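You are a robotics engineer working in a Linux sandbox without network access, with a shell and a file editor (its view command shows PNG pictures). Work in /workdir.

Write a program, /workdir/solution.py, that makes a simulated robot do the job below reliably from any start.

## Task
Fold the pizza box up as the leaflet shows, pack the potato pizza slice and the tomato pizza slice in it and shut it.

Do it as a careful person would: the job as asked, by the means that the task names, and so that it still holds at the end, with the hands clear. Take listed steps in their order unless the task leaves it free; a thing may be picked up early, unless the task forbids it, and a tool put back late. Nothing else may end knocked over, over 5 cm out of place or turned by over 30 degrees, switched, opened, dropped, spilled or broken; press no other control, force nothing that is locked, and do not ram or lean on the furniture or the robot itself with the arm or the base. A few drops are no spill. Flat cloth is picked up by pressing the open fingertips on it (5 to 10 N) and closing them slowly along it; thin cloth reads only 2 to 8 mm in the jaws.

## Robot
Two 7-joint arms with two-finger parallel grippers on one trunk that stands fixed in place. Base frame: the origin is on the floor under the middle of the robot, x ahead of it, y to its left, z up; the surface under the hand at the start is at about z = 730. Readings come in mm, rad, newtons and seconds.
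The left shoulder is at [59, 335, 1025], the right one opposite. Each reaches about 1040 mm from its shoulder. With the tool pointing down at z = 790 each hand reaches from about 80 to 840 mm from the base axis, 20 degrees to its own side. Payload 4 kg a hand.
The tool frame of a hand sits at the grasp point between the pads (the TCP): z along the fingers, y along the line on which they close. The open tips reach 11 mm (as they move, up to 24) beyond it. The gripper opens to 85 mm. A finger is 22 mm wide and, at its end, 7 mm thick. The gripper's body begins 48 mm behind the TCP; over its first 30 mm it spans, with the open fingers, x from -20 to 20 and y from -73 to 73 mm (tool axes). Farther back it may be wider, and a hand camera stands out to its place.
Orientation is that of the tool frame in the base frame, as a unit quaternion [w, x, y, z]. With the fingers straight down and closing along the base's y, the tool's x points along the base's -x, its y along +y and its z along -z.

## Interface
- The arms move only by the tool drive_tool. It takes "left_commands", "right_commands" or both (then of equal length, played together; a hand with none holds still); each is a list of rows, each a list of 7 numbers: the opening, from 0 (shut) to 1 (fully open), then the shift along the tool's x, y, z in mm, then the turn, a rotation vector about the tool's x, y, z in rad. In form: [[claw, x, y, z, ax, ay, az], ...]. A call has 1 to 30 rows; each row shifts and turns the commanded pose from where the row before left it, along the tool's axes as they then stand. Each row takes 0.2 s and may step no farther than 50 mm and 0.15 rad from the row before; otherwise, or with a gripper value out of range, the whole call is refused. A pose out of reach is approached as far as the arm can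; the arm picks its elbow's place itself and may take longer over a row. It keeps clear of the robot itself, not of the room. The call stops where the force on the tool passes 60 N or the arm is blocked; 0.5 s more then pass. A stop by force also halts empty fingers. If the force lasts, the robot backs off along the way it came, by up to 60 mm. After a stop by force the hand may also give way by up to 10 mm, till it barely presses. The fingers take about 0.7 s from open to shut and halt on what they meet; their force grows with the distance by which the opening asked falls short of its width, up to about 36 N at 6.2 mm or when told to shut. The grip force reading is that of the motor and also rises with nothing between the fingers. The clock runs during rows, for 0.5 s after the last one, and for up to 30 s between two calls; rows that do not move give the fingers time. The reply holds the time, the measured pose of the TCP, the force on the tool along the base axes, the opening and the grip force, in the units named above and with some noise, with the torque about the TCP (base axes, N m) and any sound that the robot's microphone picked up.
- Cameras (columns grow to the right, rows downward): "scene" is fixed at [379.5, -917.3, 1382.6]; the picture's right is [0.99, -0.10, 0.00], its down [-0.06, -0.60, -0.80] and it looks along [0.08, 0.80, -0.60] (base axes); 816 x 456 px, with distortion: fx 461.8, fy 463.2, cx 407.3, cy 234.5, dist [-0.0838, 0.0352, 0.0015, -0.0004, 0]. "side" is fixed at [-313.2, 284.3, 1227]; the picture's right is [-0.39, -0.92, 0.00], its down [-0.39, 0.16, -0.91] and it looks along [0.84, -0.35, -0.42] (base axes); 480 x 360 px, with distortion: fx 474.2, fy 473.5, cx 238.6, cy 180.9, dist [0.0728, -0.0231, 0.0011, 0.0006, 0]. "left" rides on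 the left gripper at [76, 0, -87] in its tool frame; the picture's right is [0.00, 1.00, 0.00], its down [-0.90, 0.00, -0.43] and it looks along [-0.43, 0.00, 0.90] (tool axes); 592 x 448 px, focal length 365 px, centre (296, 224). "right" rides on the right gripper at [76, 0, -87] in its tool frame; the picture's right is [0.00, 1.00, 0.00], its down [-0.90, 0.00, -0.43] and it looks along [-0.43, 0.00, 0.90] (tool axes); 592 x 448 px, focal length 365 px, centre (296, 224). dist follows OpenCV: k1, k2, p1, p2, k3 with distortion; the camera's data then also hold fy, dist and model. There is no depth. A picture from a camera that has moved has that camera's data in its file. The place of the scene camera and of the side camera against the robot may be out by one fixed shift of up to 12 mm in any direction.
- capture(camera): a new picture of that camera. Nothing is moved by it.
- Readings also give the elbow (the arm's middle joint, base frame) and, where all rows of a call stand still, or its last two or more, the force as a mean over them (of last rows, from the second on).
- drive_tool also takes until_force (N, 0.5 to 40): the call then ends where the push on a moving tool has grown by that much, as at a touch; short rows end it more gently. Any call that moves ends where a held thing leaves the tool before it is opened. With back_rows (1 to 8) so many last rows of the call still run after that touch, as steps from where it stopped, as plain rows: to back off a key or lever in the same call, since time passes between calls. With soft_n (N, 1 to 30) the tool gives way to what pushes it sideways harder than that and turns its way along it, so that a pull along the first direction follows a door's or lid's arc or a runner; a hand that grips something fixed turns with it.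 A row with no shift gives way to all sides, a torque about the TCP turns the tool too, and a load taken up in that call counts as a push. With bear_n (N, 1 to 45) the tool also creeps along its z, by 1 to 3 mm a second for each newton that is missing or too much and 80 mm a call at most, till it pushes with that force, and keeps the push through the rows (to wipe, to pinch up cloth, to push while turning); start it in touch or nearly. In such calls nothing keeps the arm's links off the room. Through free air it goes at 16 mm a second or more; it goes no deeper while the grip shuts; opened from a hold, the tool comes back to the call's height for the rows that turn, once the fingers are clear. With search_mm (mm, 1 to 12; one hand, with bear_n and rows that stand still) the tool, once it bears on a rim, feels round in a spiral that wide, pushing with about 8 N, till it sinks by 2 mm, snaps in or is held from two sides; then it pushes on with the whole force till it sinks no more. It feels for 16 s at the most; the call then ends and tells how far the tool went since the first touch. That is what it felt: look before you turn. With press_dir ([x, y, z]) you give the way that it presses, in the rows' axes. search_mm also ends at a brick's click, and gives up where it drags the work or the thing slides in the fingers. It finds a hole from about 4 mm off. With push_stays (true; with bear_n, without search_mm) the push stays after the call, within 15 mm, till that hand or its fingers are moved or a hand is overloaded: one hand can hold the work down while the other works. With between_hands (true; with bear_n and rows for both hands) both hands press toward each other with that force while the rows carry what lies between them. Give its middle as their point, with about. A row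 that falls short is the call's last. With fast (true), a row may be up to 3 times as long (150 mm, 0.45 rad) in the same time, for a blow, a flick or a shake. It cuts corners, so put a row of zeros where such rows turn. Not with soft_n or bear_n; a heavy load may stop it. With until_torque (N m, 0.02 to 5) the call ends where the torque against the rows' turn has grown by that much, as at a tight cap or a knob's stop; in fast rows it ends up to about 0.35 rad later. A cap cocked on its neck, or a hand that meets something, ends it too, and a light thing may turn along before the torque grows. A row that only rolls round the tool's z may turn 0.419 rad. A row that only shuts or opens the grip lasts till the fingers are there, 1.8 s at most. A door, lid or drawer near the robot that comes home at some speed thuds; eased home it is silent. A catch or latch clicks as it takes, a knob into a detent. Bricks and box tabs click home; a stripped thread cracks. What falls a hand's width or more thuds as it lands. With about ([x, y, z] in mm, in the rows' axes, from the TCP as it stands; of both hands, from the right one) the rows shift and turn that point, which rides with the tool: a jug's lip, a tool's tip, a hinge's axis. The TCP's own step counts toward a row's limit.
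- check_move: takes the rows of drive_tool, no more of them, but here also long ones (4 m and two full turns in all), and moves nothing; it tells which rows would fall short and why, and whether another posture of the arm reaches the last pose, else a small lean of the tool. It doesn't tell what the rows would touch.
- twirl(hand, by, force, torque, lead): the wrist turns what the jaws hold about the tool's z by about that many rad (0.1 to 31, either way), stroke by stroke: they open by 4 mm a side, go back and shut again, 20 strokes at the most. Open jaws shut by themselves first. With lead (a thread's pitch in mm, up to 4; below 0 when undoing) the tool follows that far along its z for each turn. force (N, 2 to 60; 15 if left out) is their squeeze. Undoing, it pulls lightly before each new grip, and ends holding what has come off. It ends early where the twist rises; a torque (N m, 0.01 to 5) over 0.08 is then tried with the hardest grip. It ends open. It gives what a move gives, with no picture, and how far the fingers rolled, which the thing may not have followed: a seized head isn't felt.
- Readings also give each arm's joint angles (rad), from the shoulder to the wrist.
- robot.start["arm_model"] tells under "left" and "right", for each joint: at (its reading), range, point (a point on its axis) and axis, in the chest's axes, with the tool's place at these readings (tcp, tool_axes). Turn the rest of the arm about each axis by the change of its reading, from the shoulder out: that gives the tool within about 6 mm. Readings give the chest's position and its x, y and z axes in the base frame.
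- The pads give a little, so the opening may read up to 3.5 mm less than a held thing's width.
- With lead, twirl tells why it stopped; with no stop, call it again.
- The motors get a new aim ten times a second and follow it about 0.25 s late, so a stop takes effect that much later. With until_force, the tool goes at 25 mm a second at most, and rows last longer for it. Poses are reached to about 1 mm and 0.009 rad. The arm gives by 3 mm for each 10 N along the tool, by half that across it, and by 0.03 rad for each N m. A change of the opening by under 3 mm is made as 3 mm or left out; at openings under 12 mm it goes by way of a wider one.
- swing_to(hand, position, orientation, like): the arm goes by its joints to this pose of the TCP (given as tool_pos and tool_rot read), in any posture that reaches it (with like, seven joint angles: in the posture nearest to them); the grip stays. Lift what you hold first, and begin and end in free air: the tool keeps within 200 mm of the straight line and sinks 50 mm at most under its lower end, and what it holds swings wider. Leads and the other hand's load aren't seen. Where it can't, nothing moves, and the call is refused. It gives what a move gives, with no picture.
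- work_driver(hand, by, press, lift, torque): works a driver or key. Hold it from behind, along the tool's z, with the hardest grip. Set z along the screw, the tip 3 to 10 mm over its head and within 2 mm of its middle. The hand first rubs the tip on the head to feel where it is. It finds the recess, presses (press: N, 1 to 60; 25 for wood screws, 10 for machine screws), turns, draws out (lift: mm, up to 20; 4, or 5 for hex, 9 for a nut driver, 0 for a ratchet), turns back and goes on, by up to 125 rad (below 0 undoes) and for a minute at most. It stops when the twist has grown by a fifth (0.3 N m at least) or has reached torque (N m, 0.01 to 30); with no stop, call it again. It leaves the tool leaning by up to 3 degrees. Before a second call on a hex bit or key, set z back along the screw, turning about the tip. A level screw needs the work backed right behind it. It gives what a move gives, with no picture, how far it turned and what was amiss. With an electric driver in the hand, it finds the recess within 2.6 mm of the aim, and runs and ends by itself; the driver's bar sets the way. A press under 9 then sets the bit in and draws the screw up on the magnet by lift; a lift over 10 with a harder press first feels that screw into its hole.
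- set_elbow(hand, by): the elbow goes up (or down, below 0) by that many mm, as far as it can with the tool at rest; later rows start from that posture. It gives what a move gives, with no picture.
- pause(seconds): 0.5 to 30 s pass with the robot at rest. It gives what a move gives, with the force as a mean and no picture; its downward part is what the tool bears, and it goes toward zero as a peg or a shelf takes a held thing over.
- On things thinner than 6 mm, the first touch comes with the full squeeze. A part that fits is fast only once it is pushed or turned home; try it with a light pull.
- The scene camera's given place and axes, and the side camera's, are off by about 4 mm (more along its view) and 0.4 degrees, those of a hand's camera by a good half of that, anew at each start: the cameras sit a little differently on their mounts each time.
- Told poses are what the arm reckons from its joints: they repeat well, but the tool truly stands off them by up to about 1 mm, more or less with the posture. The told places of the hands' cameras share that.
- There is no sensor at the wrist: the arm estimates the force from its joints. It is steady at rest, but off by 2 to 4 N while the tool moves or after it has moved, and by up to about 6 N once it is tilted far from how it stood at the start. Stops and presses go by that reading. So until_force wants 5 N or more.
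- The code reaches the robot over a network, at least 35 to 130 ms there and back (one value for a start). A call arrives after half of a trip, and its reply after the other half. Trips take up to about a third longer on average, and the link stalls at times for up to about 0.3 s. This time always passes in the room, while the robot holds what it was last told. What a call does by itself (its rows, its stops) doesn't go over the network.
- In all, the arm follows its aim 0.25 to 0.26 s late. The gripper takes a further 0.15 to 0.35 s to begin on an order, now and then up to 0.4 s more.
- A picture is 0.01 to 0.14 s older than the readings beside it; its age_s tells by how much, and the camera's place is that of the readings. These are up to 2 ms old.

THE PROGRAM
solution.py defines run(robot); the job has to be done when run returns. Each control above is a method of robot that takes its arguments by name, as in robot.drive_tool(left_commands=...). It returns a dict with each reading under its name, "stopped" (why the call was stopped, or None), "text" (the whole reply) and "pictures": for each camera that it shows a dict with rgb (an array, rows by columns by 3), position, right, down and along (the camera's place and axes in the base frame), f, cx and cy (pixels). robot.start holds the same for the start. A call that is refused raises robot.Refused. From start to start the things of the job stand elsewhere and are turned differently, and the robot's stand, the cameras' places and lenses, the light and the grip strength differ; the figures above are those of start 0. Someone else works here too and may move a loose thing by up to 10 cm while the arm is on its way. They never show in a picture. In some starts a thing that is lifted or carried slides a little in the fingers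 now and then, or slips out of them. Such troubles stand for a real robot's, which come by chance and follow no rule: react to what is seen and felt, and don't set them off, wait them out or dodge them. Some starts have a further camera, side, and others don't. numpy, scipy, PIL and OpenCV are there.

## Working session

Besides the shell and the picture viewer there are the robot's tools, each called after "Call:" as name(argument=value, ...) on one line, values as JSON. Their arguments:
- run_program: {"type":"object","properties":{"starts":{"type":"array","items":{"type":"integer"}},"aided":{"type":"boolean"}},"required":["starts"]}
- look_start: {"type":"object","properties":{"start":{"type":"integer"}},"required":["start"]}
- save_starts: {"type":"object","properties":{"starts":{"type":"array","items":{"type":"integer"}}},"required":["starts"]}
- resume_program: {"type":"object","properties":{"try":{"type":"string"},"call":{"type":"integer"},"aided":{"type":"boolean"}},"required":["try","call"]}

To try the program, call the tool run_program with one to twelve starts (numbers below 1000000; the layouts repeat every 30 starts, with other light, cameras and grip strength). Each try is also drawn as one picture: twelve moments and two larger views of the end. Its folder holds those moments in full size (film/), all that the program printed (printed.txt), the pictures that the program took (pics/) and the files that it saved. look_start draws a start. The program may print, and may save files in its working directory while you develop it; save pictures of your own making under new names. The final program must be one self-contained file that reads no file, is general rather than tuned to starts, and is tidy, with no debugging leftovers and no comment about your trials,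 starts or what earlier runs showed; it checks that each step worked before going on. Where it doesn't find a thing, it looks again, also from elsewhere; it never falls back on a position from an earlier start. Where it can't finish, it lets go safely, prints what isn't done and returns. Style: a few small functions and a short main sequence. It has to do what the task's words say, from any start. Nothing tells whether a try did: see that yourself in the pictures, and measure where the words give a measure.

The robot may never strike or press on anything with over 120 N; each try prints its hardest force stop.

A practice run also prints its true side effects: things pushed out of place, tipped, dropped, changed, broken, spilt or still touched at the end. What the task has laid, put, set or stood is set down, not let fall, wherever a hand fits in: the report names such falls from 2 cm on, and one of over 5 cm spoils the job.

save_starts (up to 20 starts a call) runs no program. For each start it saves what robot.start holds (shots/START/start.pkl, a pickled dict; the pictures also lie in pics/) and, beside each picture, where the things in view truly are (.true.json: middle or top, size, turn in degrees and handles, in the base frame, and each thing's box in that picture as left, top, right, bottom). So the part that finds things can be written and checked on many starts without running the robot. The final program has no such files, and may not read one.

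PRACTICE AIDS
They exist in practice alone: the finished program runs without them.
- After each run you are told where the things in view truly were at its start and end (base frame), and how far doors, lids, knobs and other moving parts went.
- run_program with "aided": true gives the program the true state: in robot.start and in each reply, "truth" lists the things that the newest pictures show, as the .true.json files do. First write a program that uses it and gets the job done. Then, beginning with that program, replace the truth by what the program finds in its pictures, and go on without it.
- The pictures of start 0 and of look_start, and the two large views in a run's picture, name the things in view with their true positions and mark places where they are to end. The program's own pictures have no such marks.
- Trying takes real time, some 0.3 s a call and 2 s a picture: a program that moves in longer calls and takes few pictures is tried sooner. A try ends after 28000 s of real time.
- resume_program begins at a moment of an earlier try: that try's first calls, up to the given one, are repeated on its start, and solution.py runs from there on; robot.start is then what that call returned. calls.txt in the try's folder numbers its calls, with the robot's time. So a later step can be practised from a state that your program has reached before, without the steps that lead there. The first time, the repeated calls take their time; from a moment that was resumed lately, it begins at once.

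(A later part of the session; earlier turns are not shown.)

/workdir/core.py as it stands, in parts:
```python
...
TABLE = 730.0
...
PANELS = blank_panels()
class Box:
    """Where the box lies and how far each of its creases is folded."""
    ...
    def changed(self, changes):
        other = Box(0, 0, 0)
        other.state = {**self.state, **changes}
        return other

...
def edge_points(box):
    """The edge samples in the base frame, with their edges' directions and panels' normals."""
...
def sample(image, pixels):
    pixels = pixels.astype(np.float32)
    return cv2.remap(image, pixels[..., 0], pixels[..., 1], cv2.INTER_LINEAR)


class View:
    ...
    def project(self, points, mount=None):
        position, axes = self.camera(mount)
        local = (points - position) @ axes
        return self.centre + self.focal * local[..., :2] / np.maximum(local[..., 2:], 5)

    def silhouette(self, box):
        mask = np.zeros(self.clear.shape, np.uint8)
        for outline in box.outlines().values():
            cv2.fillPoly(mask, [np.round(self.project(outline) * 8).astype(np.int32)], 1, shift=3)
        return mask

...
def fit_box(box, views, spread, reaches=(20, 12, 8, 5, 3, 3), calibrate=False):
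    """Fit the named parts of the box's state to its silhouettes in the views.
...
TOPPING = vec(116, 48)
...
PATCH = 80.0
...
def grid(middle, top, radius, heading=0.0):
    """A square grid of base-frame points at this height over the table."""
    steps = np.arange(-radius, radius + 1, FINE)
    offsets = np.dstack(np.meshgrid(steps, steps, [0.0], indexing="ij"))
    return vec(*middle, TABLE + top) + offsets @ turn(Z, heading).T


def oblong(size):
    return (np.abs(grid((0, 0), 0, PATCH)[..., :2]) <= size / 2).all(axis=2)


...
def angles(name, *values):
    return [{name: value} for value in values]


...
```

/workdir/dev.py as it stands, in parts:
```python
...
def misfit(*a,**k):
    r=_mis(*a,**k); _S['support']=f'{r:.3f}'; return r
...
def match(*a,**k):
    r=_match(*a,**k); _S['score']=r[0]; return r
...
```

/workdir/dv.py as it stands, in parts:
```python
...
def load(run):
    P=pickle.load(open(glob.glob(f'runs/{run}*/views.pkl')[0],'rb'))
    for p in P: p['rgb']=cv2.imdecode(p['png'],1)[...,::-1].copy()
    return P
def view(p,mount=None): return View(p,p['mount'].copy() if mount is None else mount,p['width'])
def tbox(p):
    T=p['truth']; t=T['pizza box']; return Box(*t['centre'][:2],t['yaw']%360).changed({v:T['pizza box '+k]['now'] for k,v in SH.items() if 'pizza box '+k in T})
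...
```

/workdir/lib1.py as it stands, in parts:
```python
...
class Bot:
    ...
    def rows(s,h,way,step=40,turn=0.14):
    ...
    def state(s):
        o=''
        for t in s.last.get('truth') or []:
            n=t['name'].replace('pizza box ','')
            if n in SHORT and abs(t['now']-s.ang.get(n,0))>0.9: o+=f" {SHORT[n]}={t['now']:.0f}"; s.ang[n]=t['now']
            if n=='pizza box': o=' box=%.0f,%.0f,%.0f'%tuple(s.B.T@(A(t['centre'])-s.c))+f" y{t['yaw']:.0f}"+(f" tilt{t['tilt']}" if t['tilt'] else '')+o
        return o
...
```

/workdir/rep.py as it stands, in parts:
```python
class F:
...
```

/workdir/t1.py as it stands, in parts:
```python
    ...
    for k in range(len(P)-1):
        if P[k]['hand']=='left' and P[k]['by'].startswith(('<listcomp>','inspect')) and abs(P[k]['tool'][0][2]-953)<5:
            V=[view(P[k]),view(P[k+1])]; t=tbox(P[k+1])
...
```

```bash
cd /workdir && ls && cat build dev.py dv.py sm rep.py && cat t17.py && ls runs/066_start78 runs/066_start78/pics | head -120
```

```text
build
core.py
dev.py
dry.py
dv.py
ik.py
layouts.py
lg
lib0.py
lib1.py
main0.py
main1.py
mont.py
pics
reach_main.py
rect.py
rep.py
runs
shots
sm
solution.py
src
start0
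steps1.py
steps1_v39.py
t.py
t1.py
t10.py
t11.py
t12.py
t13.py
t14.py
t15.py
t16.py
t17.py
t18.py
t19.py
t2.py
t3.py
t4.py
t5.py
t6.py
t7.py
t8.py
t9.py
truth.py
tv.py
v
x1.py
x2.py
x3.py
x4.py
x5.py
x6.py
#!/bin/bash
cd /workdir; cat src/a_base.py src/b_vision.py src/c_motion.py src/c2_look.py src/d_steps.py $(ls src/e_*.py 2>/dev/null) src/f_main.py > core.py
if [ "$1" = final ]; then cp core.py solution.py; else cat core.py dev.py $1 > solution.py; fi
python3 -c "import ast;ast.parse(open('solution.py').read())"; python3 -m pyflakes core.py 2>/dev/null; wc -l core.py


# ================================================================ dev wrapper
import pickle as _pk, sys as _sys, time as _tm, glob as _gl, traceback as _tb
_LOG=open('log.txt','w'); _T={}; _ANG={}; _S={'box':None,'pics':[],'t0':_tm.time(),'saved':{},'free':None}
def _say(*a): print(*a,file=_LOG,flush=True)
_SH={'left side':('side',-1),'right side':('side',1),'left front ear':('ear',-1,-1),'right front ear':('ear',1,-1),'left back ear':('ear',-1,1),'right back ear':('ear',1,1),'front wall':'front','wall top':'top','inner wall':'inner','back wall':'back','lid':'lid','left lid wing':('wing',-1),'right lid wing':('wing',1),'lid flap':'flap'}
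def _nm(k): return k if isinstance(k,str) else k[0][0]+''.join('+' if v>0 else '-' for v in k[1:])
def _upd(r):
    for t in r.get('truth') or []: _T[t['name']]=t
def _tbox():
    if 'pizza box' not in _T: return None
    t=_T['pizza box']; return Box(*t['centre'][:2],t['yaw']%360).changed({v:_T['pizza box '+k]['now'] for k,v in _SH.items() if 'pizza box '+k in _T})
_f=lambda v: ','.join(f'{x:.0f}' for x in v)
def _state():
    t=_tbox(); b=_S['box']
    if t is None or b is None: return ''
    o=_f(b.frame()[1].T[:2]@(t.frame()[0]-b.frame()[0]))+f",{wrap(t['yaw']-b['yaw']):.0f}"+(f" tilt{_T['pizza box']['tilt']}" if _T['pizza box']['tilt'] else '')
    for k in _SH.values():
        if abs(t[k]-_ANG.get(k,0))>1.9: o+=f" {_nm(k)}={t[k]:.0f}"; _ANG[k]=t[k]
    return o
class _Robot:
    def __init__(s,r): s._r=r; s.start=r.start; s.Refused=r.Refused; _upd(r.start); s.n=0
    def __getattr__(s,name):
        def call(**kw):
            r=getattr(s._r,name)(**kw); _upd(r); s.n+=1
            extra=[l for l in r['text'].split('\n') if not l.startswith(('clock','left_','right_','chest','left joints','right joints','stops so far','left joints','right joints'))]
            if name=='capture':
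                P=r['pictures'][kw['camera']]; H=_S['hands']; h=kw['camera']
                _S['pics'].append(dict({k:v for k,v in P.items() if k!='rgb'},png=cv2.imencode('.png',P['rgb'][...,::-1])[1],hand=h,width=H.width(h) if h in END else 0,mount=H.mount[h].copy() if h in END else None,truth=dict(_T),box=_S['box'].state if _S['box'] else None,clock=H.reading['clock'],by=_sys._getframe(2).f_code.co_name,tool=H.pose(h) if h in END else None))
            elif extra: _say('   !',*[e.split('; the commanded')[0].replace('out of reach, approached as far as the arm can','OOR').replace('(1 is at the shoulder)','') for e in extra])
            return r
        return call
_move=Hands.move
def _logged(s,paths,step=40.0,**kw):
    fr=_sys._getframe(1)
    if fr.f_code.co_name=='travel': fr=fr.f_back
    try: return _move(s,paths,step,**kw)
    finally:
        b=_S['box'] or Box(0,0,0); c,B=b.frame(); o=f"[{s.reading['clock']:.0f}] {fr.f_code.co_name[:9]}:{fr.f_lineno-fr.f_code.co_firstlineno}"
        for h in paths:
            p,A=s.pose(h); o+=f" {h[0].upper()}({_f(B.T@(p+A[:,2]*tip_reach(s.width(h))-c))})"
            e=B.T@s.lag(h)
            if np.linalg.norm(e)>2.2: o+=f" e({_f(e)}) F({_f(B.T@vec(*s.reading[h+'_contact_force']))})"
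            if s.width(h)>0.5: o+=f" w{s.width(h):.1f}"
            if 40<s.width(h)<60: o+=f" g{s.reading[h+'_gripper_force']:.1f}"
            if abs(s.reading[h+'_joint angles'][6])>2.9: o+=f" J7 {s.reading[h+'_joint angles'][6]:.2f}"
        _say(o,'|',_state())
Hands.move=_logged
_press=Hands.press
def _press2(s,h,*a): _press(s,h,*a); _say(f"   press {h} F({_f(s.force(h))})")
Hands.press=_press2
_init=Hands.__init__
def _init2(s,robot): _init(s,robot); _S['hands']=s
Hands.__init__=_init2
_mis=misfit
def misfit(*a,**k):
    r=_mis(*a,**k); _S['support']=f'{r:.3f}'; return r
_S['support']=''
def _wrap(name):
    f=globals()[name]
    def g(*a,**k):
        r=f(*a,**k); b=r[0] if isinstance(r,tuple) else r; _S['box']=b; t=_tbox(); H=_S['hands']
        if name=='survey' and _S['free'] is None: _S['free']=table_map(r[1])[0]|footprint(b,10)
        _say(f"== {name} call {H.robot.n} pic {len(_S['pics'])} real {_tm.time()-_S['t0']:.0f} at {_f(b.place())} mis {_S['support']} err {_state()} ::",*[f"{_nm(q)}={b[q]:.0f}"+(f"/{t[q]:.0f}" if t else '') for q in PANELS if abs(b[q])>3 or (t and abs(t[q])>3)],'j7',*[round(H.reading[h+'_joint angles'][6],1) for h in END])
        _S['saved'][H.reading['clock'],H.robot.n]=dict(key=_key(H.reading),box=b.state,mount={h:m.copy() for h,m in H.mount.items()},free=_S['free'],slices=[dict(score=q.score,place=q.place.copy(),st=list(q.stencils.values())) for q in _S.get('slices',())],opening={h:H.aim[h][2] for h in END})
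        _pk.dump(_S['saved'],open('state.pkl','wb'))
        return r
    globals()[name]=g
def _key(r): return vec(r['clock']/4,*r['left_tool_pos'],*r['right_tool_pos'])
for _n in ('survey','inspect','calibrate'): _wrap(_n)
_SN=('potato pizza slice','tomato pizza slice')
def _serr(q):
    n=_SN[_S['slices'].index(q)]; o=f"{n[:3]} at {_f(q.place)}"; t=_T.get(n)
    if not t: return o
    a=t['yaw']+90; d=(q.place[:2]-t['centre'][:2])@turn(Z,a)[:2,:2]
    return o+f" err {_f([*d,q.place[2]+730-t['foot_top_z'][1],wrap(q.place[3]-a,180)])}"+(f" TILT {t['tilt']}" if t['tilt'] else '')
_fs=find_slices
def find_slices(*a):
    r=_S['slices']=_fs(*a); _say('== slices',*[f"{q.score:.2f} "+_serr(q) for q in r]); return r
_match=match
def match(*a,**k):
    r=_match(*a,**k); _S['score']=r[0]; return r
_find=Slice.find
def _find2(s,*a,**k):
    r=_find(s,*a,**k); _say(f"== find pic {len(_S['pics'])} call {_S['hands'].robot.n} {_S['score']:.2f}",_serr(s)); return r
Slice.find=_find2
_holding=holding
def holding(H,q):
    r=_holding(H,q); t=_T.get(_SN[_S['slices'].index(q)]); hp=held_place(H)
    _say(f"== hold {r} {_S['score']:.2f} g{H.grip(L):.1f} slid {q.slid:.0f} rel",t and _f((vec(*t['centre'])-hp[:3]-(0,0,720))@turn(Z,hp[3]))+f" t{t['tilt']}"); return r
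_watch=watch
def watch(H,b):
    r=_watch(H,b); _say('== watch','same' if r is b else r and _f(r.place())); return r
_run=run
def run(robot):
    robot=_Robot(robot)
    try:
        if robot.start['clock']>0.01:
            k=_key(robot.start)
            for f in sorted(_gl.glob('/workdir/runs/*/state.pkl'))[::-1]:
                d=min(_pk.load(open(f,'rb')).values(),key=lambda d:np.abs(d['key']-k).max() if isinstance(d,dict) else 1e9)
                if isinstance(d,dict) and np.abs(d['key']-k).max()<1.5: break
            else: raise SystemExit('NO STATE')
            H=Hands(robot); H.mount=d['mount']; b=Box(0,0,0).changed(d['box']); _S['box']=b; _S['free']=d['free']; _say('resumed',f)
            for h in END: H.aim[h]=(*H.aim[h][:2],d['opening'][h])
            _S['slices']=[Slice.__new__(Slice) for q in d['slices']]
            for q,v in zip(_S['slices'],d['slices']): vars(q).update(v,in_hand=None,slid=0,stencils={detail:v['st'][0],partial(sauce,least=1.5):v['st'][1]})
            resume(H,b,d['free'],_S['slices'])
        else: _run(robot)
    except Exception: _say(_tb.format_exc()); raise
    finally:
        _pk.dump(_S['pics'],open('views.pkl','wb'))
        if _tbox(): _say('END',' '.join(f"{_nm(k)}={_tbox()[k]:.0f}" for k in _SH.values()))
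import pickle,glob,sys
from core import *
np.set_printoptions(suppress=True,precision=1,linewidth=200)
SH={'left side':('side',-1),'right side':('side',1),'left front ear':('ear',-1,-1),'right front ear':('ear',1,-1),'left back ear':('ear',-1,1),'right back ear':('ear',1,1),'front wall':'front','wall top':'top','inner wall':'inner','back wall':'back','lid':'lid','left lid wing':('wing',-1),'right lid wing':('wing',1),'lid flap':'flap'}
def load(run):
    P=pickle.load(open(glob.glob(f'runs/{run}*/views.pkl')[0],'rb'))
    for p in P: p['rgb']=cv2.imdecode(p['png'],1)[...,::-1].copy()
    return P
def view(p,mount=None): return View(p,p['mount'].copy() if mount is None else mount,p['width'])
def tbox(p):
    T=p['truth']; t=T['pizza box']; return Box(*t['centre'][:2],t['yaw']%360).changed({v:T['pizza box '+k]['now'] for k,v in SH.items() if 'pizza box '+k in T})
def draw(p,box=None,reach=3,v=None):
    v=v or view(p); im=p['rgb'][...,::-1].copy()
    if box is not None:
        for o in box.outlines().values(): cv2.polylines(im,[np.round(v.project(o)*8).astype(np.int32)],True,(255,0,0),1,cv2.LINE_AA,3)
        for q in v.find_edges(box,reach)[2]: cv2.circle(im,tuple(np.round(q).astype(int).tolist()),2,(0,0,255),-1)
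    return im
def sheet(ims,cols,scale=1,name='v/m.png'):
    h=max(i.shape[0] for i in ims); w=max(i.shape[1] for i in ims); W=np.zeros((h*((len(ims)+cols-1)//cols),w*cols,3),np.uint8)
    for k,i in enumerate(ims): W[k//cols*h:k//cols*h+i.shape[0],k%cols*w:k%cols*w+i.shape[1]]=i if i.ndim==3 else i[...,None]
    cv2.imwrite(name,cv2.resize(W,None,fx=scale,fy=scale,interpolation=cv2.INTER_AREA))
if __name__=='__main__':
    P=load(sys.argv[1]); ims=[]
    for a in sys.argv[3:]:
        p=P[int(a)]; im=draw(p,tbox(p) if 'pizza box' in p['truth'] else None); cv2.putText(im,a,(4,20),0,.7,(0,255,255),2); ims.append(im)
    c=int(sys.argv[2]); sheet(ims,c,min(1,1500/592/c))
#!/bin/bash
# short summary of runs
for d in runs/$1*; do echo "## $d $(cat $d/printed.txt | head -3)"; python3 - $d <<'P'
import sys,re
out=[];last=''
for l in open(sys.argv[1]+'/log.txt'):
    l=l.rstrip()
    m=re.match(r'\[(\d+)\] (\w+):',l)
    if m:
        n=m.group(2)
        if n in ('slide','raise_sid','fold_ears','crease_in','raise_fro','roll_inne','seat_tabs','raise_bac','fold_wing','fold_flap','pick','set_down','lower_lid','tuck_flap','shut_lid','back_off','sweeps','lift_wall','pry') and n!=last: out.append(n[:7]); last=n
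        j=re.search(r'(\w)\([^|]*J7 (\S+)',l)
        if j and abs(float(j.group(2)))>3.02: out.append('J7')
    elif l.startswith('== inspect') or l.startswith('== calib'):
        m=re.search(r'call (\d+).* err (\S+)',l); out.append(f'<{m.group(1)}>'); last=''
        bad=[t for t in re.findall(r'(\S+)=(-?\d+)/(-?\d+)',l.split('::')[1]) if abs(int(t[1])-int(t[2]))>9]
        e=[abs(int(v)) for v in m.group(2).split(',')]
        if bad or max(e)>3: out.append('{'+m.group(2)+' '+' '.join(f'{a}={b}/{c}' for a,b,c in bad)+'}')
    elif l.startswith('== find'): out.append('f'+re.sub(r'.*call \d+ (\S+) (\w+) at \S+ err',r'\1',l).replace(' ',':'))
    elif l.startswith('== hold'): out.append('h'+l.split()[3]+('' if 'True' in l else ':LOST')+(':slid'+l.split()[6] if l.split()[6] not in('0','2','-0') else ''))
    elif l.startswith('== watch') and 'same' not in l: out.append(l)
    elif l.startswith('   !'):
        if 'left the tool' in l: out.append('!h')
        elif 'heard' in l and 'stopped' not in l and 'OOR' not in l: out.append('('+l.split('heard: ')[1]+')')
        else: out.append('!!'+l[5:110])
    elif l.startswith(('END','Trace','  File')) or 'Error' in l: out.append('\n'+l)
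print(' '.join(out))
P
done
class F:
    def __init__(s,n): s.p=f'/workdir/src/{n}.py'; s.s=open(s.p).read()
    def __call__(s,a,b):
        assert s.s.count(a)==1,(s.s.count(a),a); s.s=s.s.replace(a,b); open(s.p,'w').write(s.s)
    def fn(s,name,text):
        "replace a top-level function"
        import re
        m=re.search(rf'^def {name}\(.*?(?=^\n\n\S|\Z)',s.s,re.S|re.M); assert m,name
        s.s=s.s[:m.start()]+text.strip('\n')+'\n'+s.s[m.end():]; open(s.p,'w').write(s.s)
from dv import *
import re,core,os
from multiprocessing import Pool
SN=('potato pizza slice','tomato pizza slice')
def one(d):
    P=load(d[5:]); res=[]
    for p in P[8:]:
        if p['by'] not in('pick','from_near'): continue
        v=view(p)
        for k in (0,1):
            t=p['truth'].get(SN[k])
            if not t or t['tilt']>5: continue
            G=grid(t['centre'][:2],t['foot_top_z'][1]-733,PATCH,t['yaw']+90); px=v.project(G)
            m=oblong(TOPPING-8); 
            if sample(v.clear.astype(np.float32),px)[m].mean()<0.9: continue
            band=oblong(SLICE+40)&~oblong(SLICE+12)
            row=[k]
            for img in (v.red>1.3,v.red>1.5,v.red>1.7):
                s=sample(img.astype(np.float32),px); s=cv2.morphologyEx(s,cv2.MORPH_OPEN,np.ones((2,2))); row+=[s[m].mean(),cv2.dilate(s,np.ones((11,11)))[m].mean(),s[band].mean()]
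            res.append(row)
    return res
ds=[f'runs/064_start{s}' for s in (60,61,63,64,67,68,70,72,73,74)]+[f'runs/065_start{s}' for s in (62,71,75,77,78,79)]
with Pool(2) as pool: R_=np.array(sum(pool.map(one,ds),[]))
np.set_printoptions(precision=2)
for k in (0,1):
    r=R_[R_[:,0]==k][:,1:]; print(SN[k],len(r)); print(np.percentile(r,[0,5,50,95,100],axis=0))
runs/066_start78:
calls.txt
film
film.png
log.txt
pics
printed.txt
solution.py
state.pkl
views.pkl

runs/066_start78/pics:
000_left.json
000_left.png
000_right.json
000_right.png
000_scene.json
000_scene.png
000_side.json
000_side.png
006_left.json
006_left.png
007_right.json
007_right.png
009_left.json
009_left.png
010_right.json
010_right.png
013_left.json
013_left.png
014_right.json
014_right.png
016_left.json
016_left.png
017_right.json
017_right.png
026_left.json
026_left.png
027_right.json
027_right.png
035_left.json
035_left.png
036_right.json
036_right.png
039_left.json
039_left.png
040_right.json
040_right.png
042_left.json
042_left.png
043_right.json
043_right.png
046_left.json
046_left.png
047_right.json
047_right.png
066_left.json
066_left.png
067_right.json
067_right.png
089_left.json
089_left.png
090_right.json
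090_right.png
104_left.json
104_left.png
105_right.json
105_right.png
119_left.json
119_left.png
120_right.json
120_right.png
141_left.json
141_left.png
142_right.json
142_right.png
176_left.json
176_left.png
177_right.json
177_right.png
184_left.json
184_left.png
185_right.json
185_right.png
193_left.json
193_left.png
194_right.json
194_right.png
213_left.json
213_left.png
214_right.json
214_right.png
228_left.json
228_left.png
229_right.json
229_right.png
243_left.json
243_left.png
244_right.json
244_right.png
255_left.json
255_left.png
256_right.json
256_right.png
258_left.json
258_left.png
261_left.json
261_left.png
263_left.json
263_left.png
264_right.json
264_right.png
266_left.json
266_left.png
268_left.json
268_left.png
270_left.json
270_left.png
271_right.json
271_right.png
```

```bash
cd /workdir && tail -60 runs/066_start78/log.txt | cut -c1-260
```

```text
== inspect call 192 pic 38 real 863 at 439,-213,173 mis 0.003 err 0,0,0 :: front=93/89 top=85/89 inner=95/90 back=37/38 lid=11/10 flap=-9/-10 s+=89/89 e++=86/88 e+-=86/90 s-=90/89 w-=85/84 e-+=86/88 e--=86/90 j7 -2.1 -1.6
[411] fold_wing:11 R(127,248,156) w70.8 J7 2.95 | 0,0,0
[413] anchor:8 L(-0,39,12) | 0,0,0
[414] anchor:9 L(-1,41,9) e(-1,1,7) F(0,-2,9) | 0,1,0
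   press left F(-3,6,22)
[419] fold_wing:14 R(113,222,130) w2.8 | -1,2,0
[423] fold_wing:15 R(57,212,141) w4.4 | -1,3,0 back=40 lid=5 w+=143 flap=-23
[438] fold_wing:17 R(83,200,151) w30.0 | -3,3,-1 back=38 w+=85 flap=-10
[440] fold_wing:18 R(84,238,254) w30.0 | -3,4,-1
[445] go_to_vie:10 L(2,-115,191) e(2,-5,-9) F(0,1,-1) R(-0,201,370) | -1,2,0
== inspect call 205 pic 40 real 958 at 441,-215,172 mis 0.003 err 1,-0,1 :: front=92/89 top=85/89 inner=95/90 back=36/38 lid=8/7 flap=-8/-10 s+=89/89 w+=85/85 e++=86/88 e+-=86/90 s-=90/89 w-=86/84 e-+=86/88 e--=86/90 j7 -2.1 -1.6
[450] fold_flap:8 R(-0,321,198) w70.8 | 1,-0,1
[453] anchor:8 L(-0,1,11) | 1,-0,1
[454] anchor:9 L(-1,-0,9) e(-1,-0,7) F(1,-1,10) | -0,1,-0
   press left F(-3,4,18)
[459] fold_flap:10 R(0,268,160) w2.8 | -0,1,1 lid=7 flap=-8
[464] fold_flap:11 R(0,293,88) w2.8 | -0,2,-0 flap=108
[467] fold_flap:13 R(1,271,146) w40.0 | -0,2,-0 back=25 lid=10 flap=58
[468] fold_flap:14 R(1,261,231) w40.0 | -0,2,-0
[471] go_to_vie:10 L(3,-111,198) e(3,-1,-2) F(-0,2,-0) R(-1,200,370) | -0,2,-0
== inspect call 216 pic 42 real 1010 at 442,-217,172 mis 0.003 err 1,0,-0 :: front=92/89 top=85/89 inner=95/90 back=23/24 lid=11/10 flap=57/58 s+=89/89 w+=85/85 e++=86/88 e+-=86/90 s-=90/89 w-=86/84 e-+=86/88 e--=86/90 j7 -2.1 -1.5
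[476] from_near:1 L(0,-406,189) w68.0 | 1,0,-0
== find pic 43 call 218 0.64 pot at 496,186,34,153 err 3,-1,-2,1
[484] pick:3 L(0,-407,61) w68.0 | 1,0,-0
== find pic 44 call 220 0.40 pot at 496,186,34,153 err 3,-1,-2,1
[491] go_to_vie:10 L(-0,-110,200) R(0,200,370) | 1,0,-0
== inspect call 223 pic 46 real 1049 at 442,-217,172 mis 0.003 err 1,0,-0 :: front=91/89 top=85/89 inner=95/90 back=24/24 lid=11/9 flap=56/58 s+=89/89 w+=85/85 e++=86/88 e+-=86/90 s-=90/89 w-=86/84 e-+=86/88 e--=86/90 j7 -2.1 -1.5
[495] from_near:1 L(0,-407,190) w68.4 | 1,0,-0
== find pic 47 call 225 0.64 pot at 496,186,34,153 err 3,-1,-2,1
[502] pick:3 L(2,-407,60) w68.4 | 1,0,-0
== find pic 48 call 227 0.39 pot at 496,186,34,153 err 3,-1,-2,1
[508] go_to_vie:10 L(-1,-109,200) R(0,199,370) | 1,0,-0
== inspect call 230 pic 50 real 1086 at 442,-217,172 mis 0.003 err 1,-0,-0 :: front=91/89 top=85/89 inner=95/90 back=24/24 lid=11/9 flap=57/58 s+=89/89 w+=86/85 e++=86/88 e+-=86/90 s-=90/89 w-=86/84 e-+=86/88 e--=86/90 j7 -2.0 -1.5
[512] from_near:1 L(1,-407,190) w68.4 | 1,-0,-0
== find pic 51 call 232 0.63 pot at 496,186,34,153 err 3,-1,-2,1
[519] pick:3 L(-0,-408,60) w68.4 | 1,-0,-0
== find pic 52 call 234 0.39 pot at 496,186,34,153 err 3,-1,-2,1
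[525] go_to_vie:10 L(2,-109,199) e(2,1,-1) F(-1,1,-1) R(-1,200,370) | 1,-0,-0
== inspect call 237 pic 54 real 1139 at 442,-217,172 mis 0.003 err 1,0,-0 :: front=92/89 top=85/89 inner=95/90 back=24/24 lid=11/9 flap=57/58 s+=89/89 w+=85/85 e++=86/88 e+-=86/90 s-=90/89 w-=86/84 e-+=86/88 e--=86/90 j7 -2.0 -1.5
[529] from_near:1 L(-0,-406,189) w68.4 | 1,0,-0
== find pic 55 call 239 0.64 pot at 496,186,34,153 err 3,-1,-2,1
[537] pick:3 L(-0,-407,59) w68.4 | 1,0,-0
== find pic 56 call 241 0.41 pot at 496,186,34,153 err 3,-1,-2,1
[542] go_to_vie:10 L(-1,-110,201) R(0,199,369) | 1,0,-0
== inspect call 244 pic 58 real 1172 at 442,-217,172 mis 0.003 err 1,0,-0 :: front=92/89 top=85/89 inner=95/90 back=24/24 lid=11/9 flap=57/58 s+=89/89 w+=85/85 e++=86/88 e+-=86/90 s-=90/89 w-=86/84 e-+=86/88 e--=86/90 j7 -2.0 -1.5
[546] from_near:1 L(-1,-406,190) w68.4 | 1,0,-0
== find pic 59 call 246 0.65 pot at 496,186,34,153 err 3,-1,-2,1
[552] pick:3 L(1,-407,60) w68.4 | 1,0,-0
== find pic 60 call 248 0.41 pot at 496,186,34,153 err 3,-1,-2,1
[558] go_to_vie:10 L(-1,-110,200) R(0,201,370) | 1,0,-0
== inspect call 251 pic 62 real 1204 at 442,-217,172 mis 0.003 err 1,0,-0 :: front=91/89 top=85/89 inner=95/90 back=24/24 lid=10/9 flap=57/58 s+=89/89 w+=86/85 e++=86/88 e+-=86/90 s-=90/89 w-=86/84 e-+=86/88 e--=86/90 j7 -2.0 -1.5
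[562] from_near:1 L(-0,-406,190) w68.4 | 1,0,-0
== find pic 63 call 253 0.62 pot at 496,186,34,153 err 3,-1,-2,1
[569] pick:3 L(1,-408,59) w68.4 | 1,0,-0
== find pic 64 call 255 0.41 pot at 496,186,34,153 err 3,-1,-2,1
[574] go_to_vie:10 L(1,-110,199) R(-0,200,370) | 1,0,-0
== inspect call 258 pic 66 real 1238 at 442,-217,172 mis 0.003 err 1,0,-0 :: front=91/89 top=85/89 inner=95/90 back=24/24 lid=10/9 flap=56/58 s+=89/89 w+=86/85 e++=86/88 e+-=86/90 s-=90/89 w-=86/84 e-+=86/88 e--=86/90 j7 -1.9 -1.5
[577] back_off:8 L(1,-109,260) | 1,0,-0
[579] back_off:8 R(0,200,430) | 1,0,-0
END s-=89 s+=89 e--=90 e+-=90 e-+=88 e++=88 front=89 top=89 inner=90 back=24 lid=9 w-=84 w+=85 flap=58
```

```bash
cd /workdir && cat > t20.py <<'E'
from dv import *
import re,core,os
from multiprocessing import Pool
SN=('potato pizza slice','tomato pizza slice')
def one(d):
    P=load(d[5:]); res=[]
    for i,p in enumerate(P):
        if i<8 or p['by'] not in('pick','from_near'): continue
        if p['width']<60: continue
        v=view(p)
        for k in (0,1):
            t=p['truth'].get(SN[k])
            if not t or t['tilt']>5: continue
            G=grid(t['centre'][:2],t['foot_top_z'][1]-733,PATCH,t['yaw']+90); px=v.project(G)
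            m=oblong(TOPPING-8); 
            if sample(v.clear.astype(np.float32),px)[m].mean()<0.7: continue
            row=[k,p['by']=='pick']
            for th in (1.3,1.5,1.7,2.0,2.3):
                s=sample((v.red>th).astype(np.float32),px); row+=[s[m].mean()]
            row+=[np.median(sample(v.red,px)[m]),np.median(sample(v.blue,px)[m]),np.median(sample(v.green,px)[m]),v.table.mean()]
            res.append(row)
    return res
ds=sorted(glob.glob('runs/066_*'))+[f'runs/064_start{s}' for s in (60,61,63,64,67,68,70,72,73,74)]
with Pool(2) as pool: R_=np.array(sum(pool.map(one,ds),[]))
np.set_printoptions(precision=2)
for k in (0,1):
  for c in (0,1):
    r=R_[(R_[:,0]==k)&(R_[:,1]==c)][:,2:]; print(SN[k],'close' if c else 'near',len(r)); print(np.percentile(r,[0,5,50,95,100],axis=0))
E
python3 t20.py; python3 dv.py 066_start78 2 43 44
```

```text
potato pizza slice near 73
[[  0.     0.     0.     0.     0.     0.42  -0.4  166.14   0.1 ]
 [  0.01   0.     0.     0.     0.     0.47  -0.39 175.68   0.2 ]
 [  0.05   0.01   0.     0.     0.     0.84  -0.32 204.81   0.3 ]
 [  0.11   0.03   0.     0.     0.     0.99  -0.16 245.53   0.48]
 [  0.14   0.05   0.01   0.     0.     1.    -0.08 254.84   0.52]]
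potato pizza slice close 32
[[  0.05   0.02   0.01   0.     0.     0.6   -0.53 125.14   0.09]
 [  0.05   0.03   0.01   0.     0.     0.72  -0.48 131.79   0.18]
 [  0.13   0.07   0.03   0.     0.     0.96  -0.41 164.82   0.23]
 [  0.18   0.13   0.06   0.01   0.     1.08  -0.29 211.17   0.3 ]
 [  0.18   0.13   0.07   0.01   0.     1.08  -0.17 231.26   0.31]]
tomato pizza slice near 71
[[  0.36   0.19   0.1    0.01   0.     1.03  -0.39  62.72   0.1 ]
 [  0.5    0.36   0.17   0.07   0.01   1.29  -0.22  83.57   0.22]
 [  0.57   0.54   0.52   0.43   0.32   1.77  -0.03 130.13   0.32]
 [  0.59   0.57   0.56   0.53   0.5    2.28   0.08 172.8    0.5 ]
 [  0.61   0.59   0.58   0.54   0.51   2.51   0.16 206.11   0.52]]
tomato pizza slice close 30
[[  0.48   0.46   0.42   0.32   0.22   1.09  -0.35  63.96   0.  ]
 [  0.48   0.47   0.44   0.38   0.29   1.12  -0.27  67.05   0.1 ]
 [  0.56   0.54   0.51   0.46   0.37   1.76  -0.05  96.68   0.24]
 [  0.58   0.56   0.55   0.53   0.51   2.49   0.16 134.12   0.31]
 [  0.58   0.57   0.55   0.53   0.51   2.53   0.4  140.72   0.34]]
```

View /workdir/v/m.png

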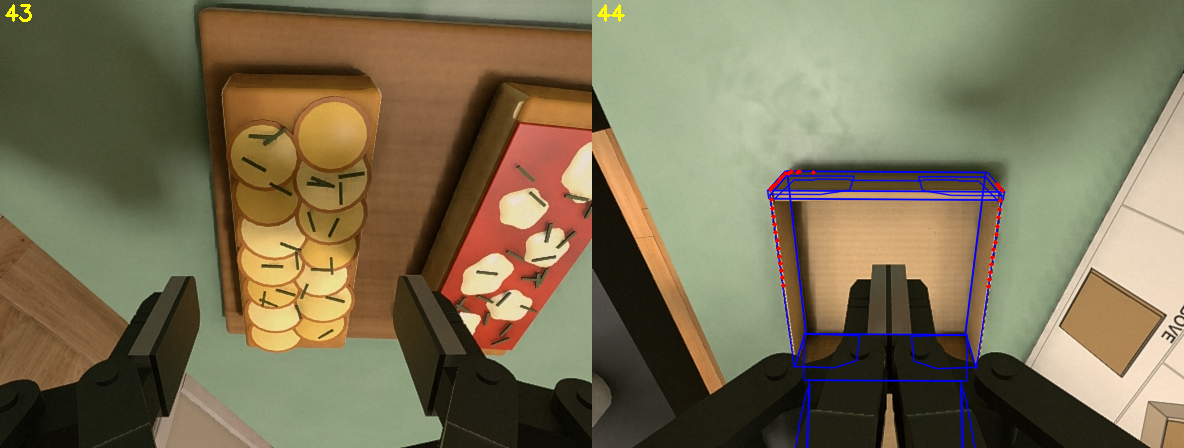

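```bash
cd /workdir && cat > t21.py <<'E'
from dv import *
import re,core,os
from multiprocessing import Pool
SN=('potato pizza slice','tomato pizza slice')
def one(d):
    P=load(d[5:]); res=[]
    S=[s for s in pickle.load(open(d+'/state.pkl','rb')).values() if s['slices']][0]['slices']
    seen=0
    for i,p in enumerate(P):
        if i<8 or p['by'] not in('pick','from_near'): continue
        if p['width']<60: continue
        seen+=1
        if seen>8: break
        v=view(p)
        for k in (0,1):
            t=p['truth'].get(SN[k])
            if not t or t['tilt']>5: continue
            top=t['foot_top_z'][1]-732
            G=grid(t['centre'][:2],top,PATCH,t['yaw']+90); px=v.project(G)
            if sample(v.clear.astype(np.float32),px)[oblong(TOPPING-8)].mean()<0.7: continue
            if np.linalg.norm(p['tool'][0][:2]-t['centre'][:2])>100: continue
            row=[k,p['by']=='pick']
            for j in (k,1-k):
                pat,red=S[j]['st']
                row+=[match([v],{detail:pat},t['centre'][:2],90,(top,))[0]]+[match([v],{detail:pat,partial(sauce,least=th):red},t['centre'][:2],90,(top,))[0] for th in (1.5,1.75,2.0)]
            res.append(row)
    return res
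ds=sorted(glob.glob('runs/066_*'))
with Pool(2) as pool: R_=np.array(sum(pool.map(one,ds),[]))
np.set_printoptions(precision=2)
for k in (0,1):
  for c in (0,1):
    r=R_[(R_[:,0]==k)&(R_[:,1]==c)][:,2:]; print(SN[k],'close' if c else 'near',len(r)); print(np.percentile(r,[0,10,50,90,100],axis=0))
E
time python3 t21.py
```

```text
potato pizza slice near 36
[[0.55 0.43 0.55 0.55 0.24 0.25 0.24 0.24]
 [0.6  0.5  0.6  0.6  0.27 0.27 0.27 0.27]
 [0.73 0.63 0.73 0.73 0.45 0.56 0.54 0.52]
 [0.79 0.71 0.79 0.79 0.75 0.93 0.91 0.89]
 [0.86 0.79 0.84 0.86 0.84 1.   0.99 0.97]]
potato pizza slice close 18
[[0.6  0.38 0.55 0.59 0.28 0.34 0.3  0.29]
 [0.62 0.39 0.56 0.61 0.28 0.34 0.3  0.29]
 [0.69 0.42 0.6  0.68 0.29 0.37 0.35 0.34]
 [0.75 0.57 0.69 0.75 0.32 0.4  0.39 0.39]
 [0.79 0.59 0.71 0.78 0.34 0.43 0.42 0.42]]
tomato pizza slice near 36
[[0.48 0.57 0.52 0.51 0.19 0.08 0.09 0.09]
 [0.53 0.68 0.63 0.6  0.23 0.11 0.13 0.13]
 [0.75 0.95 0.92 0.89 0.48 0.44 0.48 0.48]
 [0.82 1.02 1.01 1.   0.65 0.59 0.64 0.65]
 [0.87 1.06 1.05 1.04 0.73 0.67 0.73 0.73]]
tomato pizza slice close 17
[[0.35 0.47 0.45 0.43 0.22 0.08 0.11 0.11]
 [0.35 0.47 0.46 0.45 0.23 0.1  0.11 0.11]
 [0.71 0.89 0.87 0.85 0.35 0.14 0.15 0.15]
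 [0.81 1.   0.99 0.98 0.45 0.34 0.41 0.45]
 [0.82 1.02 1.01 1.   0.49 0.35 0.43 0.48]]
real	2m42.409s
user	4m26.867s
sys	0m0.562s
```

```bash
cd /workdir && grep -h "== find\|== slices" runs/066_*/log.txt | grep -v "pot at.*pic" | awk '{print}' | grep -E "slices|tom" | cut -c1-120 | head -70
```

```text
== slices 1.51 pot at 416,160,34,150 err 0,-1,-2,-1 0.52 tom at 464,236,34,327 err -2,-1,-2,1
== find pic 53 call 242 1.02 tom at 464,236,34,327 err -2,-1,-2,1
== find pic 54 call 244 1.02 tom at 464,236,34,327 err -2,-1,-2,1
== find pic 62 call 266 1.01 tom at 467,-218,22,90 err -0,-1,-5,3
== slices 1.60 pot at 558,90,34,216 err 0,0,-2,2 0.50 tom at 604,14,34,30 err -2,1,-2,1
== find pic 57 call 267 0.70 tom at 604,14,34,30 err -2,1,-2,1
== find pic 58 call 269 0.93 tom at 604,14,34,30 err -2,1,-2,1
== find pic 66 call 289 0.97 tom at 450,-254,22,84 err -3,2,-5,0
== slices 1.32 pot at 586,202,34,327 err -2,-0,-2,1 0.55 tom at 534,130,34,321 err -2,1,-2,0
== slices 1.37 pot at 652,274,34,75 err 2,-3,-2,2 0.49 tom at 570,304,34,69 err -1,-0,-2,1
== find pic 55 call 252 0.80 tom at 572,304,34,69 err -2,1,-2,1
== find pic 56 call 254 0.91 tom at 572,304,34,69 err -2,1,-2,1
== find pic 64 call 274 1.00 tom at 477,-180,22,90 err 0,2,-5,2
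== slices 1.58 pot at 380,198,34,147 err 0,1,-2,3 0.48 tom at 324,128,34,318 err 0,1,-2,-1
== find pic 51 call 235 1.03 tom at 324,128,34,318 err 0,1,-2,-1
== find pic 52 call 237 0.96 tom at 324,128,34,318 err 0,1,-2,-1
== find pic 60 call 258 0.99 tom at 432,-286,22,84 err -0,2,-5,-1
== slices 1.36 pot at 596,168,34,258 err -2,-2,-2,0 0.54 tom at 512,188,34,252 err -0,1,-2,-1
== find pic 53 call 241 0.89 tom at 512,188,34,252 err -0,1,-2,-1
== find pic 54 call 243 0.92 tom at 512,186,34,252 err 2,2,-2,-1
== find pic 62 call 263 0.97 tom at 451,-244,22,267 err 1,0,-5,0
== slices 1.53 pot at 476,306,34,114 err 4,1,-2,2 0.53 tom at 392,278,34,285 err 1,2,-2,-2
== find pic 59 call 266 0.95 tom at 392,278,34,285 err 1,2,-2,-2
== find pic 60 call 268 0.91 tom at 392,280,34,285 err -1,2,-2,-2
== find pic 68 call 288 0.96 tom at 472,-221,22,264 err 2,2,-5,-1
== slices 1.53 pot at 496,186,34,153 err 3,-1,-2,1 0.51 tom at 450,110,34,147 err 1,1,-2,0
== slices 1.61 pot at 476,126,34,201 err -1,0,-2,-1 0.53 tom at 444,210,34,18 err 0,1,-2,1
== find pic 51 call 234 0.84 tom at 444,210,34,18 err 0,1,-2,1
== find pic 52 call 236 0.94 tom at 444,210,34,18 err 0,1,-2,1
== find pic 60 call 256 0.98 tom at 412,-316,22,87 err 2,-0,-5,1
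== slices 1.17 pot at 656,294,34,129 err 1,-3,-2,5 0.48 tom at 584,246,34,120 err 3,1,-2,1
== find pic 55 call 253 1.04 tom at 584,246,34,120 err 3,1,-2,1
== find pic 56 call 255 1.00 tom at 584,248,34,120 err 1,2,-2,1
== find pic 64 call 275 1.02 tom at 470,-177,22,270 err -0,0,-5,0
== slices 1.08 pot at 636,262,34,111 err 0,-3,-2,3 0.54 tom at 554,236,34,102 err 2,1,-2,-1
== slices 1.28 pot at 648,136,34,282 err -3,-3,-2,0 0.55 tom at 564,118,34,96 err 0,1,-2,-1
== find pic 53 call 243 0.92 tom at 564,118,34,96 err 0,1,-2,-1
== find pic 54 call 245 0.97 tom at 564,118,34,96 err 0,1,-2,-1
== find pic 62 call 265 0.96 tom at 477,-182,22,87 err 1,-2,-5,0
```

```bash
cd /workdir && python3 - <<'E'
from rep import F
f=F('e_slices'); f('least=1.5','least=1.75')
s=open('dev.py').read().replace('least=1.5','least=1.75'); open('dev.py','w').write(s)
E
./build; cat > t22.py <<'E'
from dv import *
import re,core,os
from multiprocessing import Pool
def stage(b):
    for sx in (1,-1):
        if b['side',sx]<=60: return angles(("side", sx), 73, 50, 30, 15, 0)
    for sy in (1,-1):
        near, far = (("ear", sx, sy) for sx in (1, -1))
        if min(b[near],b[far])<55: return [{near: a, far: c} for a in (86, 40, 0) for c in (86, 40, 0)]
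    if b['inner']<=60: return angles("inner", 76, 50, 30, 14, 0)
    locked = {"front": 90, "top": 85, "inner": 95, ("side", 1): 89, ("side", -1): 89}
    if b['front']<=80: return [locked] + [{"front": a, "top": c} for a in (8, 30, 52) for c in (0, 30)]
    if b['back']<=15: return [{"back": a, "lid": c, "flap": 0} for a, c in ((38, 16), (22, 16), (5, 12), (0, 0))]
    for sx in (-1,1):
        if b['wing',sx]<=83: return [{("wing", sx): a, "flap": c} for a in (87, 70, 35, 0) for c in (-20, -5)]
    if b['flap']<=42: return [{"flap": a, "back": c, "lid": 15} for a in (59, 30, -5) for c in (27, 38)]
    closed = {"back": 90, "lid": 91, "flap": 92, ("wing", 1): 89, ("wing", -1): 89}
    return [closed, {"back": 86, "lid": 78, "flap": -6}]+ [{"back": a, "lid": c} for a, c in ((88, 75), (60, 50), (45, 35), (32, 16))]
def extent(v):
    e, table = np.zeros(v.clear.shape, np.uint8), cv2.erode(v.table, np.ones((9, 9)))
    if table.any(): cv2.fillConvexPoly(e, cv2.convexHull(cv2.findNonZero(table)), 1)
    return e
def one(d):
    P=load(d[5:]); res=[]
    for i,p in enumerate(P[:-1]):
        q=P[i+1]
        if i<8 or p['hand']!=L or q['hand']!=R or p['by'] not in ('inspect','<listcomp>') or p['box'] is None or p['width']>5: continue
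        b=Box(0,0,0).changed(p['box']); t=tbox(q); vs=[view(p),view(q)]
        if abs(p['tool'][0][2]-954)>15: continue
        ex=[extent(v) for v in vs]; G=stage(b); rows=[]
        for g in G:
            tr=b.changed(g); folds = {name: 6 for name in PANELS if tr[name] or name in g}
            f=fit_box(tr, vs, {"x": 6, "y": 6, "yaw": 3, **folds})
            sil=[v.silhouette(f)>0 for v in vs]
            rows.append(dict(ok=edge_points(f)[0][:, 2].min() > TABLE - 10,state=f.state,
              card=sum(v.card[s].sum() for v,s in zip(vs,sil)),cardx=sum((v.card*e)[s].sum() for v,s,e in zip(vs,sil,ex)),table=sum(v.table[s].sum() for v,s in zip(vs,sil)),
              con=sum(sample(v.contrast, v.project(edge_points(f)[0])[None]).sum() for v in vs),mis=misfit(f,vs),
              err=max((abs(f[k]-t[k]),str(k)) for k in set().union(*G) if k not in('top','inner') or k in G[0] and len(G[0])==1)))
        res.append((d,i,rows))
    return res
if __name__=='__main__':
    ds=sorted(glob.glob('runs/066_*'))+[f'runs/064_start{s}' for s in (60,61,63,64,67,68,70,72,73,74)]
    with Pool(2) as pool: R_=sum(pool.map(one,ds,1),[])
    pickle.dump(R_,open('v/fits.pkl','wb')); print(len(R_))
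E
time python3 t22.py
```

```text
1307 core.py
391
real	3m11.350s
user	6m9.962s
sys	0m0.731s
```

```bash
cd /workdir && cat > t23.py <<'E'
import pickle,numpy as np
R=pickle.load(open('v/fits.pkl','rb'))
def ev(name,key):
    bad=[];marg=[]
    for d,i,rows in R:
        b=max(rows,key=lambda r:(r['ok'],key(r))); best=min(r['err'][0] for r in rows)
        if b['err'][0]>best+10: bad.append((d[5:],i,round(b['err'][0]),b['err'][1],round(best)))
        good=[key(r) for r in rows if r['ok'] and r['err'][0]<=best+10]; wrong=[key(r) for r in rows if r['ok'] and r['err'][0]>best+18]
        if good and wrong: marg.append((round(max(good)-max(wrong)),d[5:],i))
    print(name,len(bad),bad); print('  margins',sorted(marg)[:14])
ev('old',lambda r:r['card']-r['table']+25*r['con'])
ev('hull',lambda r:r['cardx']-r['table']+25*r['con'])
ev('hull50',lambda r:r['cardx']-r['table']+50*r['con'])
ev('hull12',lambda r:r['cardx']-r['table']+12*r['con'])
E
python3 t23.py
```

```text
old 23 [('066_start62', 62, 17, 'flap', 7), ('066_start65', 66, 26, 'flap', 7), ('066_start69', 8, 16, "('side', 1)", 0), ('066_start69', 54, 87, "('wing', 1)", 3), ('066_start69', 56, 87, "('wing', 1)", 4), ('066_start69', 58, 35, "('wing', 1)", 4), ('066_start69', 60, 50, "('wing', 1)", 4), ('066_start71', 8, 27, "('side', 1)", 0), ('066_start71', 64, 101, 'flap', 7), ('066_start75', 8, 80, "('side', 1)", 14), ('066_start76', 62, 17, 'flap', 7), ('066_start80', 64, 18, 'flap', 7), ('066_start81', 30, 12, 'lid', 0), ('064_start61', 8, 73, "('side', 1)", 0), ('064_start61', 52, 18, 'flap', 7), ('064_start63', 34, 22, 'back', 0), ('064_start64', 58, 17, 'flap', 7), ('064_start67', 36, 38, 'back', 0), ('064_start68', 28, 20, 'back', 8), ('064_start68', 56, 17, 'flap', 7), ('064_start72', 54, 25, 'flap', 8), ('064_start73',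 8, 86, "('side', 1)", 0), ('064_start74', 30, 42, 'back', 1)]
  margins [(-32070, '064_start73', 8), (-13869, '066_start75', 8), (-6193, '066_start71', 8), (-4426, '064_start63', 34), (-2570, '066_start69', 60), (-2307, '064_start74', 30), (-1918, '066_start69', 56), (-1083, '066_start69', 58), (-973, '064_start61', 8), (-642, '066_start69', 54), (-506, '064_start67', 36), (-256, '066_start65', 66), (-177, '066_start71', 64), (-8, '066_start69', 8)]
hull 21 [('066_start62', 62, 17, 'flap', 7), ('066_start65', 66, 26, 'flap', 7), ('066_start69', 8, 16, "('side', 1)", 0), ('066_start69', 58, 19, 'flap', 4), ('066_start69', 60, 19, 'flap', 4), ('066_start71', 8, 27, "('side', 1)", 0), ('066_start71', 64, 101, 'flap', 7), ('066_start75', 8, 80, "('side', 1)", 14), ('066_start76', 62, 17, 'flap', 7), ('066_start80', 64, 18, 'flap', 7), ('066_start81', 30, 12, 'lid', 0), ('064_start61', 8, 73, "('side', 1)", 0), ('064_start61', 52, 18, 'flap', 7), ('064_start63', 34, 22, 'back', 0), ('064_start64', 58, 17, 'flap', 7), ('064_start67', 36, 38, 'back', 0), ('064_start68', 28, 20, 'back', 8), ('064_start68', 56, 17, 'flap', 7), ('064_start72', 54, 25, 'flap', 8), ('064_start73', 8, 86, "('side', 1)", 0), ('064_start74', 30, 42, 'back', 1)]
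  margins [(-32070, '064_start73', 8), (-13869, '066_start75', 8), (-7795, '066_start71', 8), (-4426, '064_start63', 34), (-2307, '064_start74', 30), (-1652, '064_start61', 8), (-506, '064_start67', 36), (-256, '066_start65', 66), (-177, '066_start71', 64), (161, '066_start69', 58), (173, '066_start69', 56), (240, '066_start69', 60), (241, '066_start69', 40), (243, '066_start79', 24)]
hull50 24 [('066_start62', 62, 17, 'flap', 7), ('066_start65', 66, 26, 'flap', 7), ('066_start69', 8, 16, "('side', 1)", 0), ('066_start69', 58, 19, 'flap', 4), ('066_start69', 60, 19, 'flap', 4), ('066_start71', 8, 27, "('side', 1)", 0), ('066_start71', 64, 101, 'flap', 7), ('066_start75', 8, 80, "('side', 1)", 14), ('066_start75', 60, 26, 'flap', 7), ('066_start76', 62, 17, 'flap', 7), ('066_start80', 64, 18, 'flap', 7), ('066_start81', 30, 12, 'lid', 0), ('064_start61', 8, 73, "('side', 1)", 0), ('064_start61', 52, 18, 'flap', 7), ('064_start63', 34, 22, 'back', 0), ('064_start63', 58, 26, 'flap', 8), ('064_start64', 58, 17, 'flap', 7), ('064_start67', 36, 38, 'back', 0), ('064_start68', 28, 20, 'back', 8), ('064_start68', 56, 17, 'flap', 7), ('064_start70', 54, 25, 'flap', 8), ('064_start72', 54, 25, 'flap', 8), ('064_start73', 8, 86, "('side', 1)", 0), ('064_start74', 30, 42, 'back', 1)]
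  margins [(-32584, '064_start73', 8), (-14424, '066_start75', 8), (-7573, '066_start71', 8), (-5457, '064_start63', 34), (-2802, '064_start74', 30), (-1269, '064_start61', 8), (-1075, '066_start65', 66), (-505, '064_start67', 36), (-473, '064_start63', 58), (-409, '066_start71', 64), (-180, '066_start75', 60), (156, '064_start67', 60), (254, '066_start82', 62), (284, '066_start69', 58)]
hull12 19 [('066_start62', 62, 17, 'flap', 7), ('066_start69', 8, 16, "('side', 1)", 0), ('066_start69', 58, 19, 'flap', 4), ('066_start69', 60, 19, 'flap', 4), ('066_start71', 8, 27, "('side', 1)", 0), ('066_start71', 64, 101, 'flap', 7), ('066_start75', 8, 80, "('side', 1)", 14), ('066_start76', 62, 17, 'flap', 7), ('066_start80', 64, 18, 'flap', 7), ('066_start81', 30, 12, 'lid', 0), ('064_start61', 8, 73, "('side', 1)", 0), ('064_start61', 52, 18, 'flap', 7), ('064_start63', 34, 22, 'back', 0), ('064_start64', 58, 17, 'flap', 7), ('064_start67', 36, 38, 'back', 0), ('064_start68', 28, 20, 'back', 8), ('064_start68', 56, 17, 'flap', 7), ('064_start73', 8, 86, "('side', 1)", 0), ('064_start74', 30, 42, 'back', 1)]
  margins [(-31802, '064_start73', 8), (-13581, '066_start75', 8), (-7911, '066_start71', 8), (-3890, '064_start63', 34), (-2050, '064_start74', 30), (-1850, '064_start61', 8), (-507, '064_start67', 36), (-56, '066_start71', 64), (84, '066_start69', 56), (91, '066_start69', 58), (104, '066_start79', 24), (107, '066_start69', 8), (114, '066_start69', 60), (124, '066_start69', 40)]
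```

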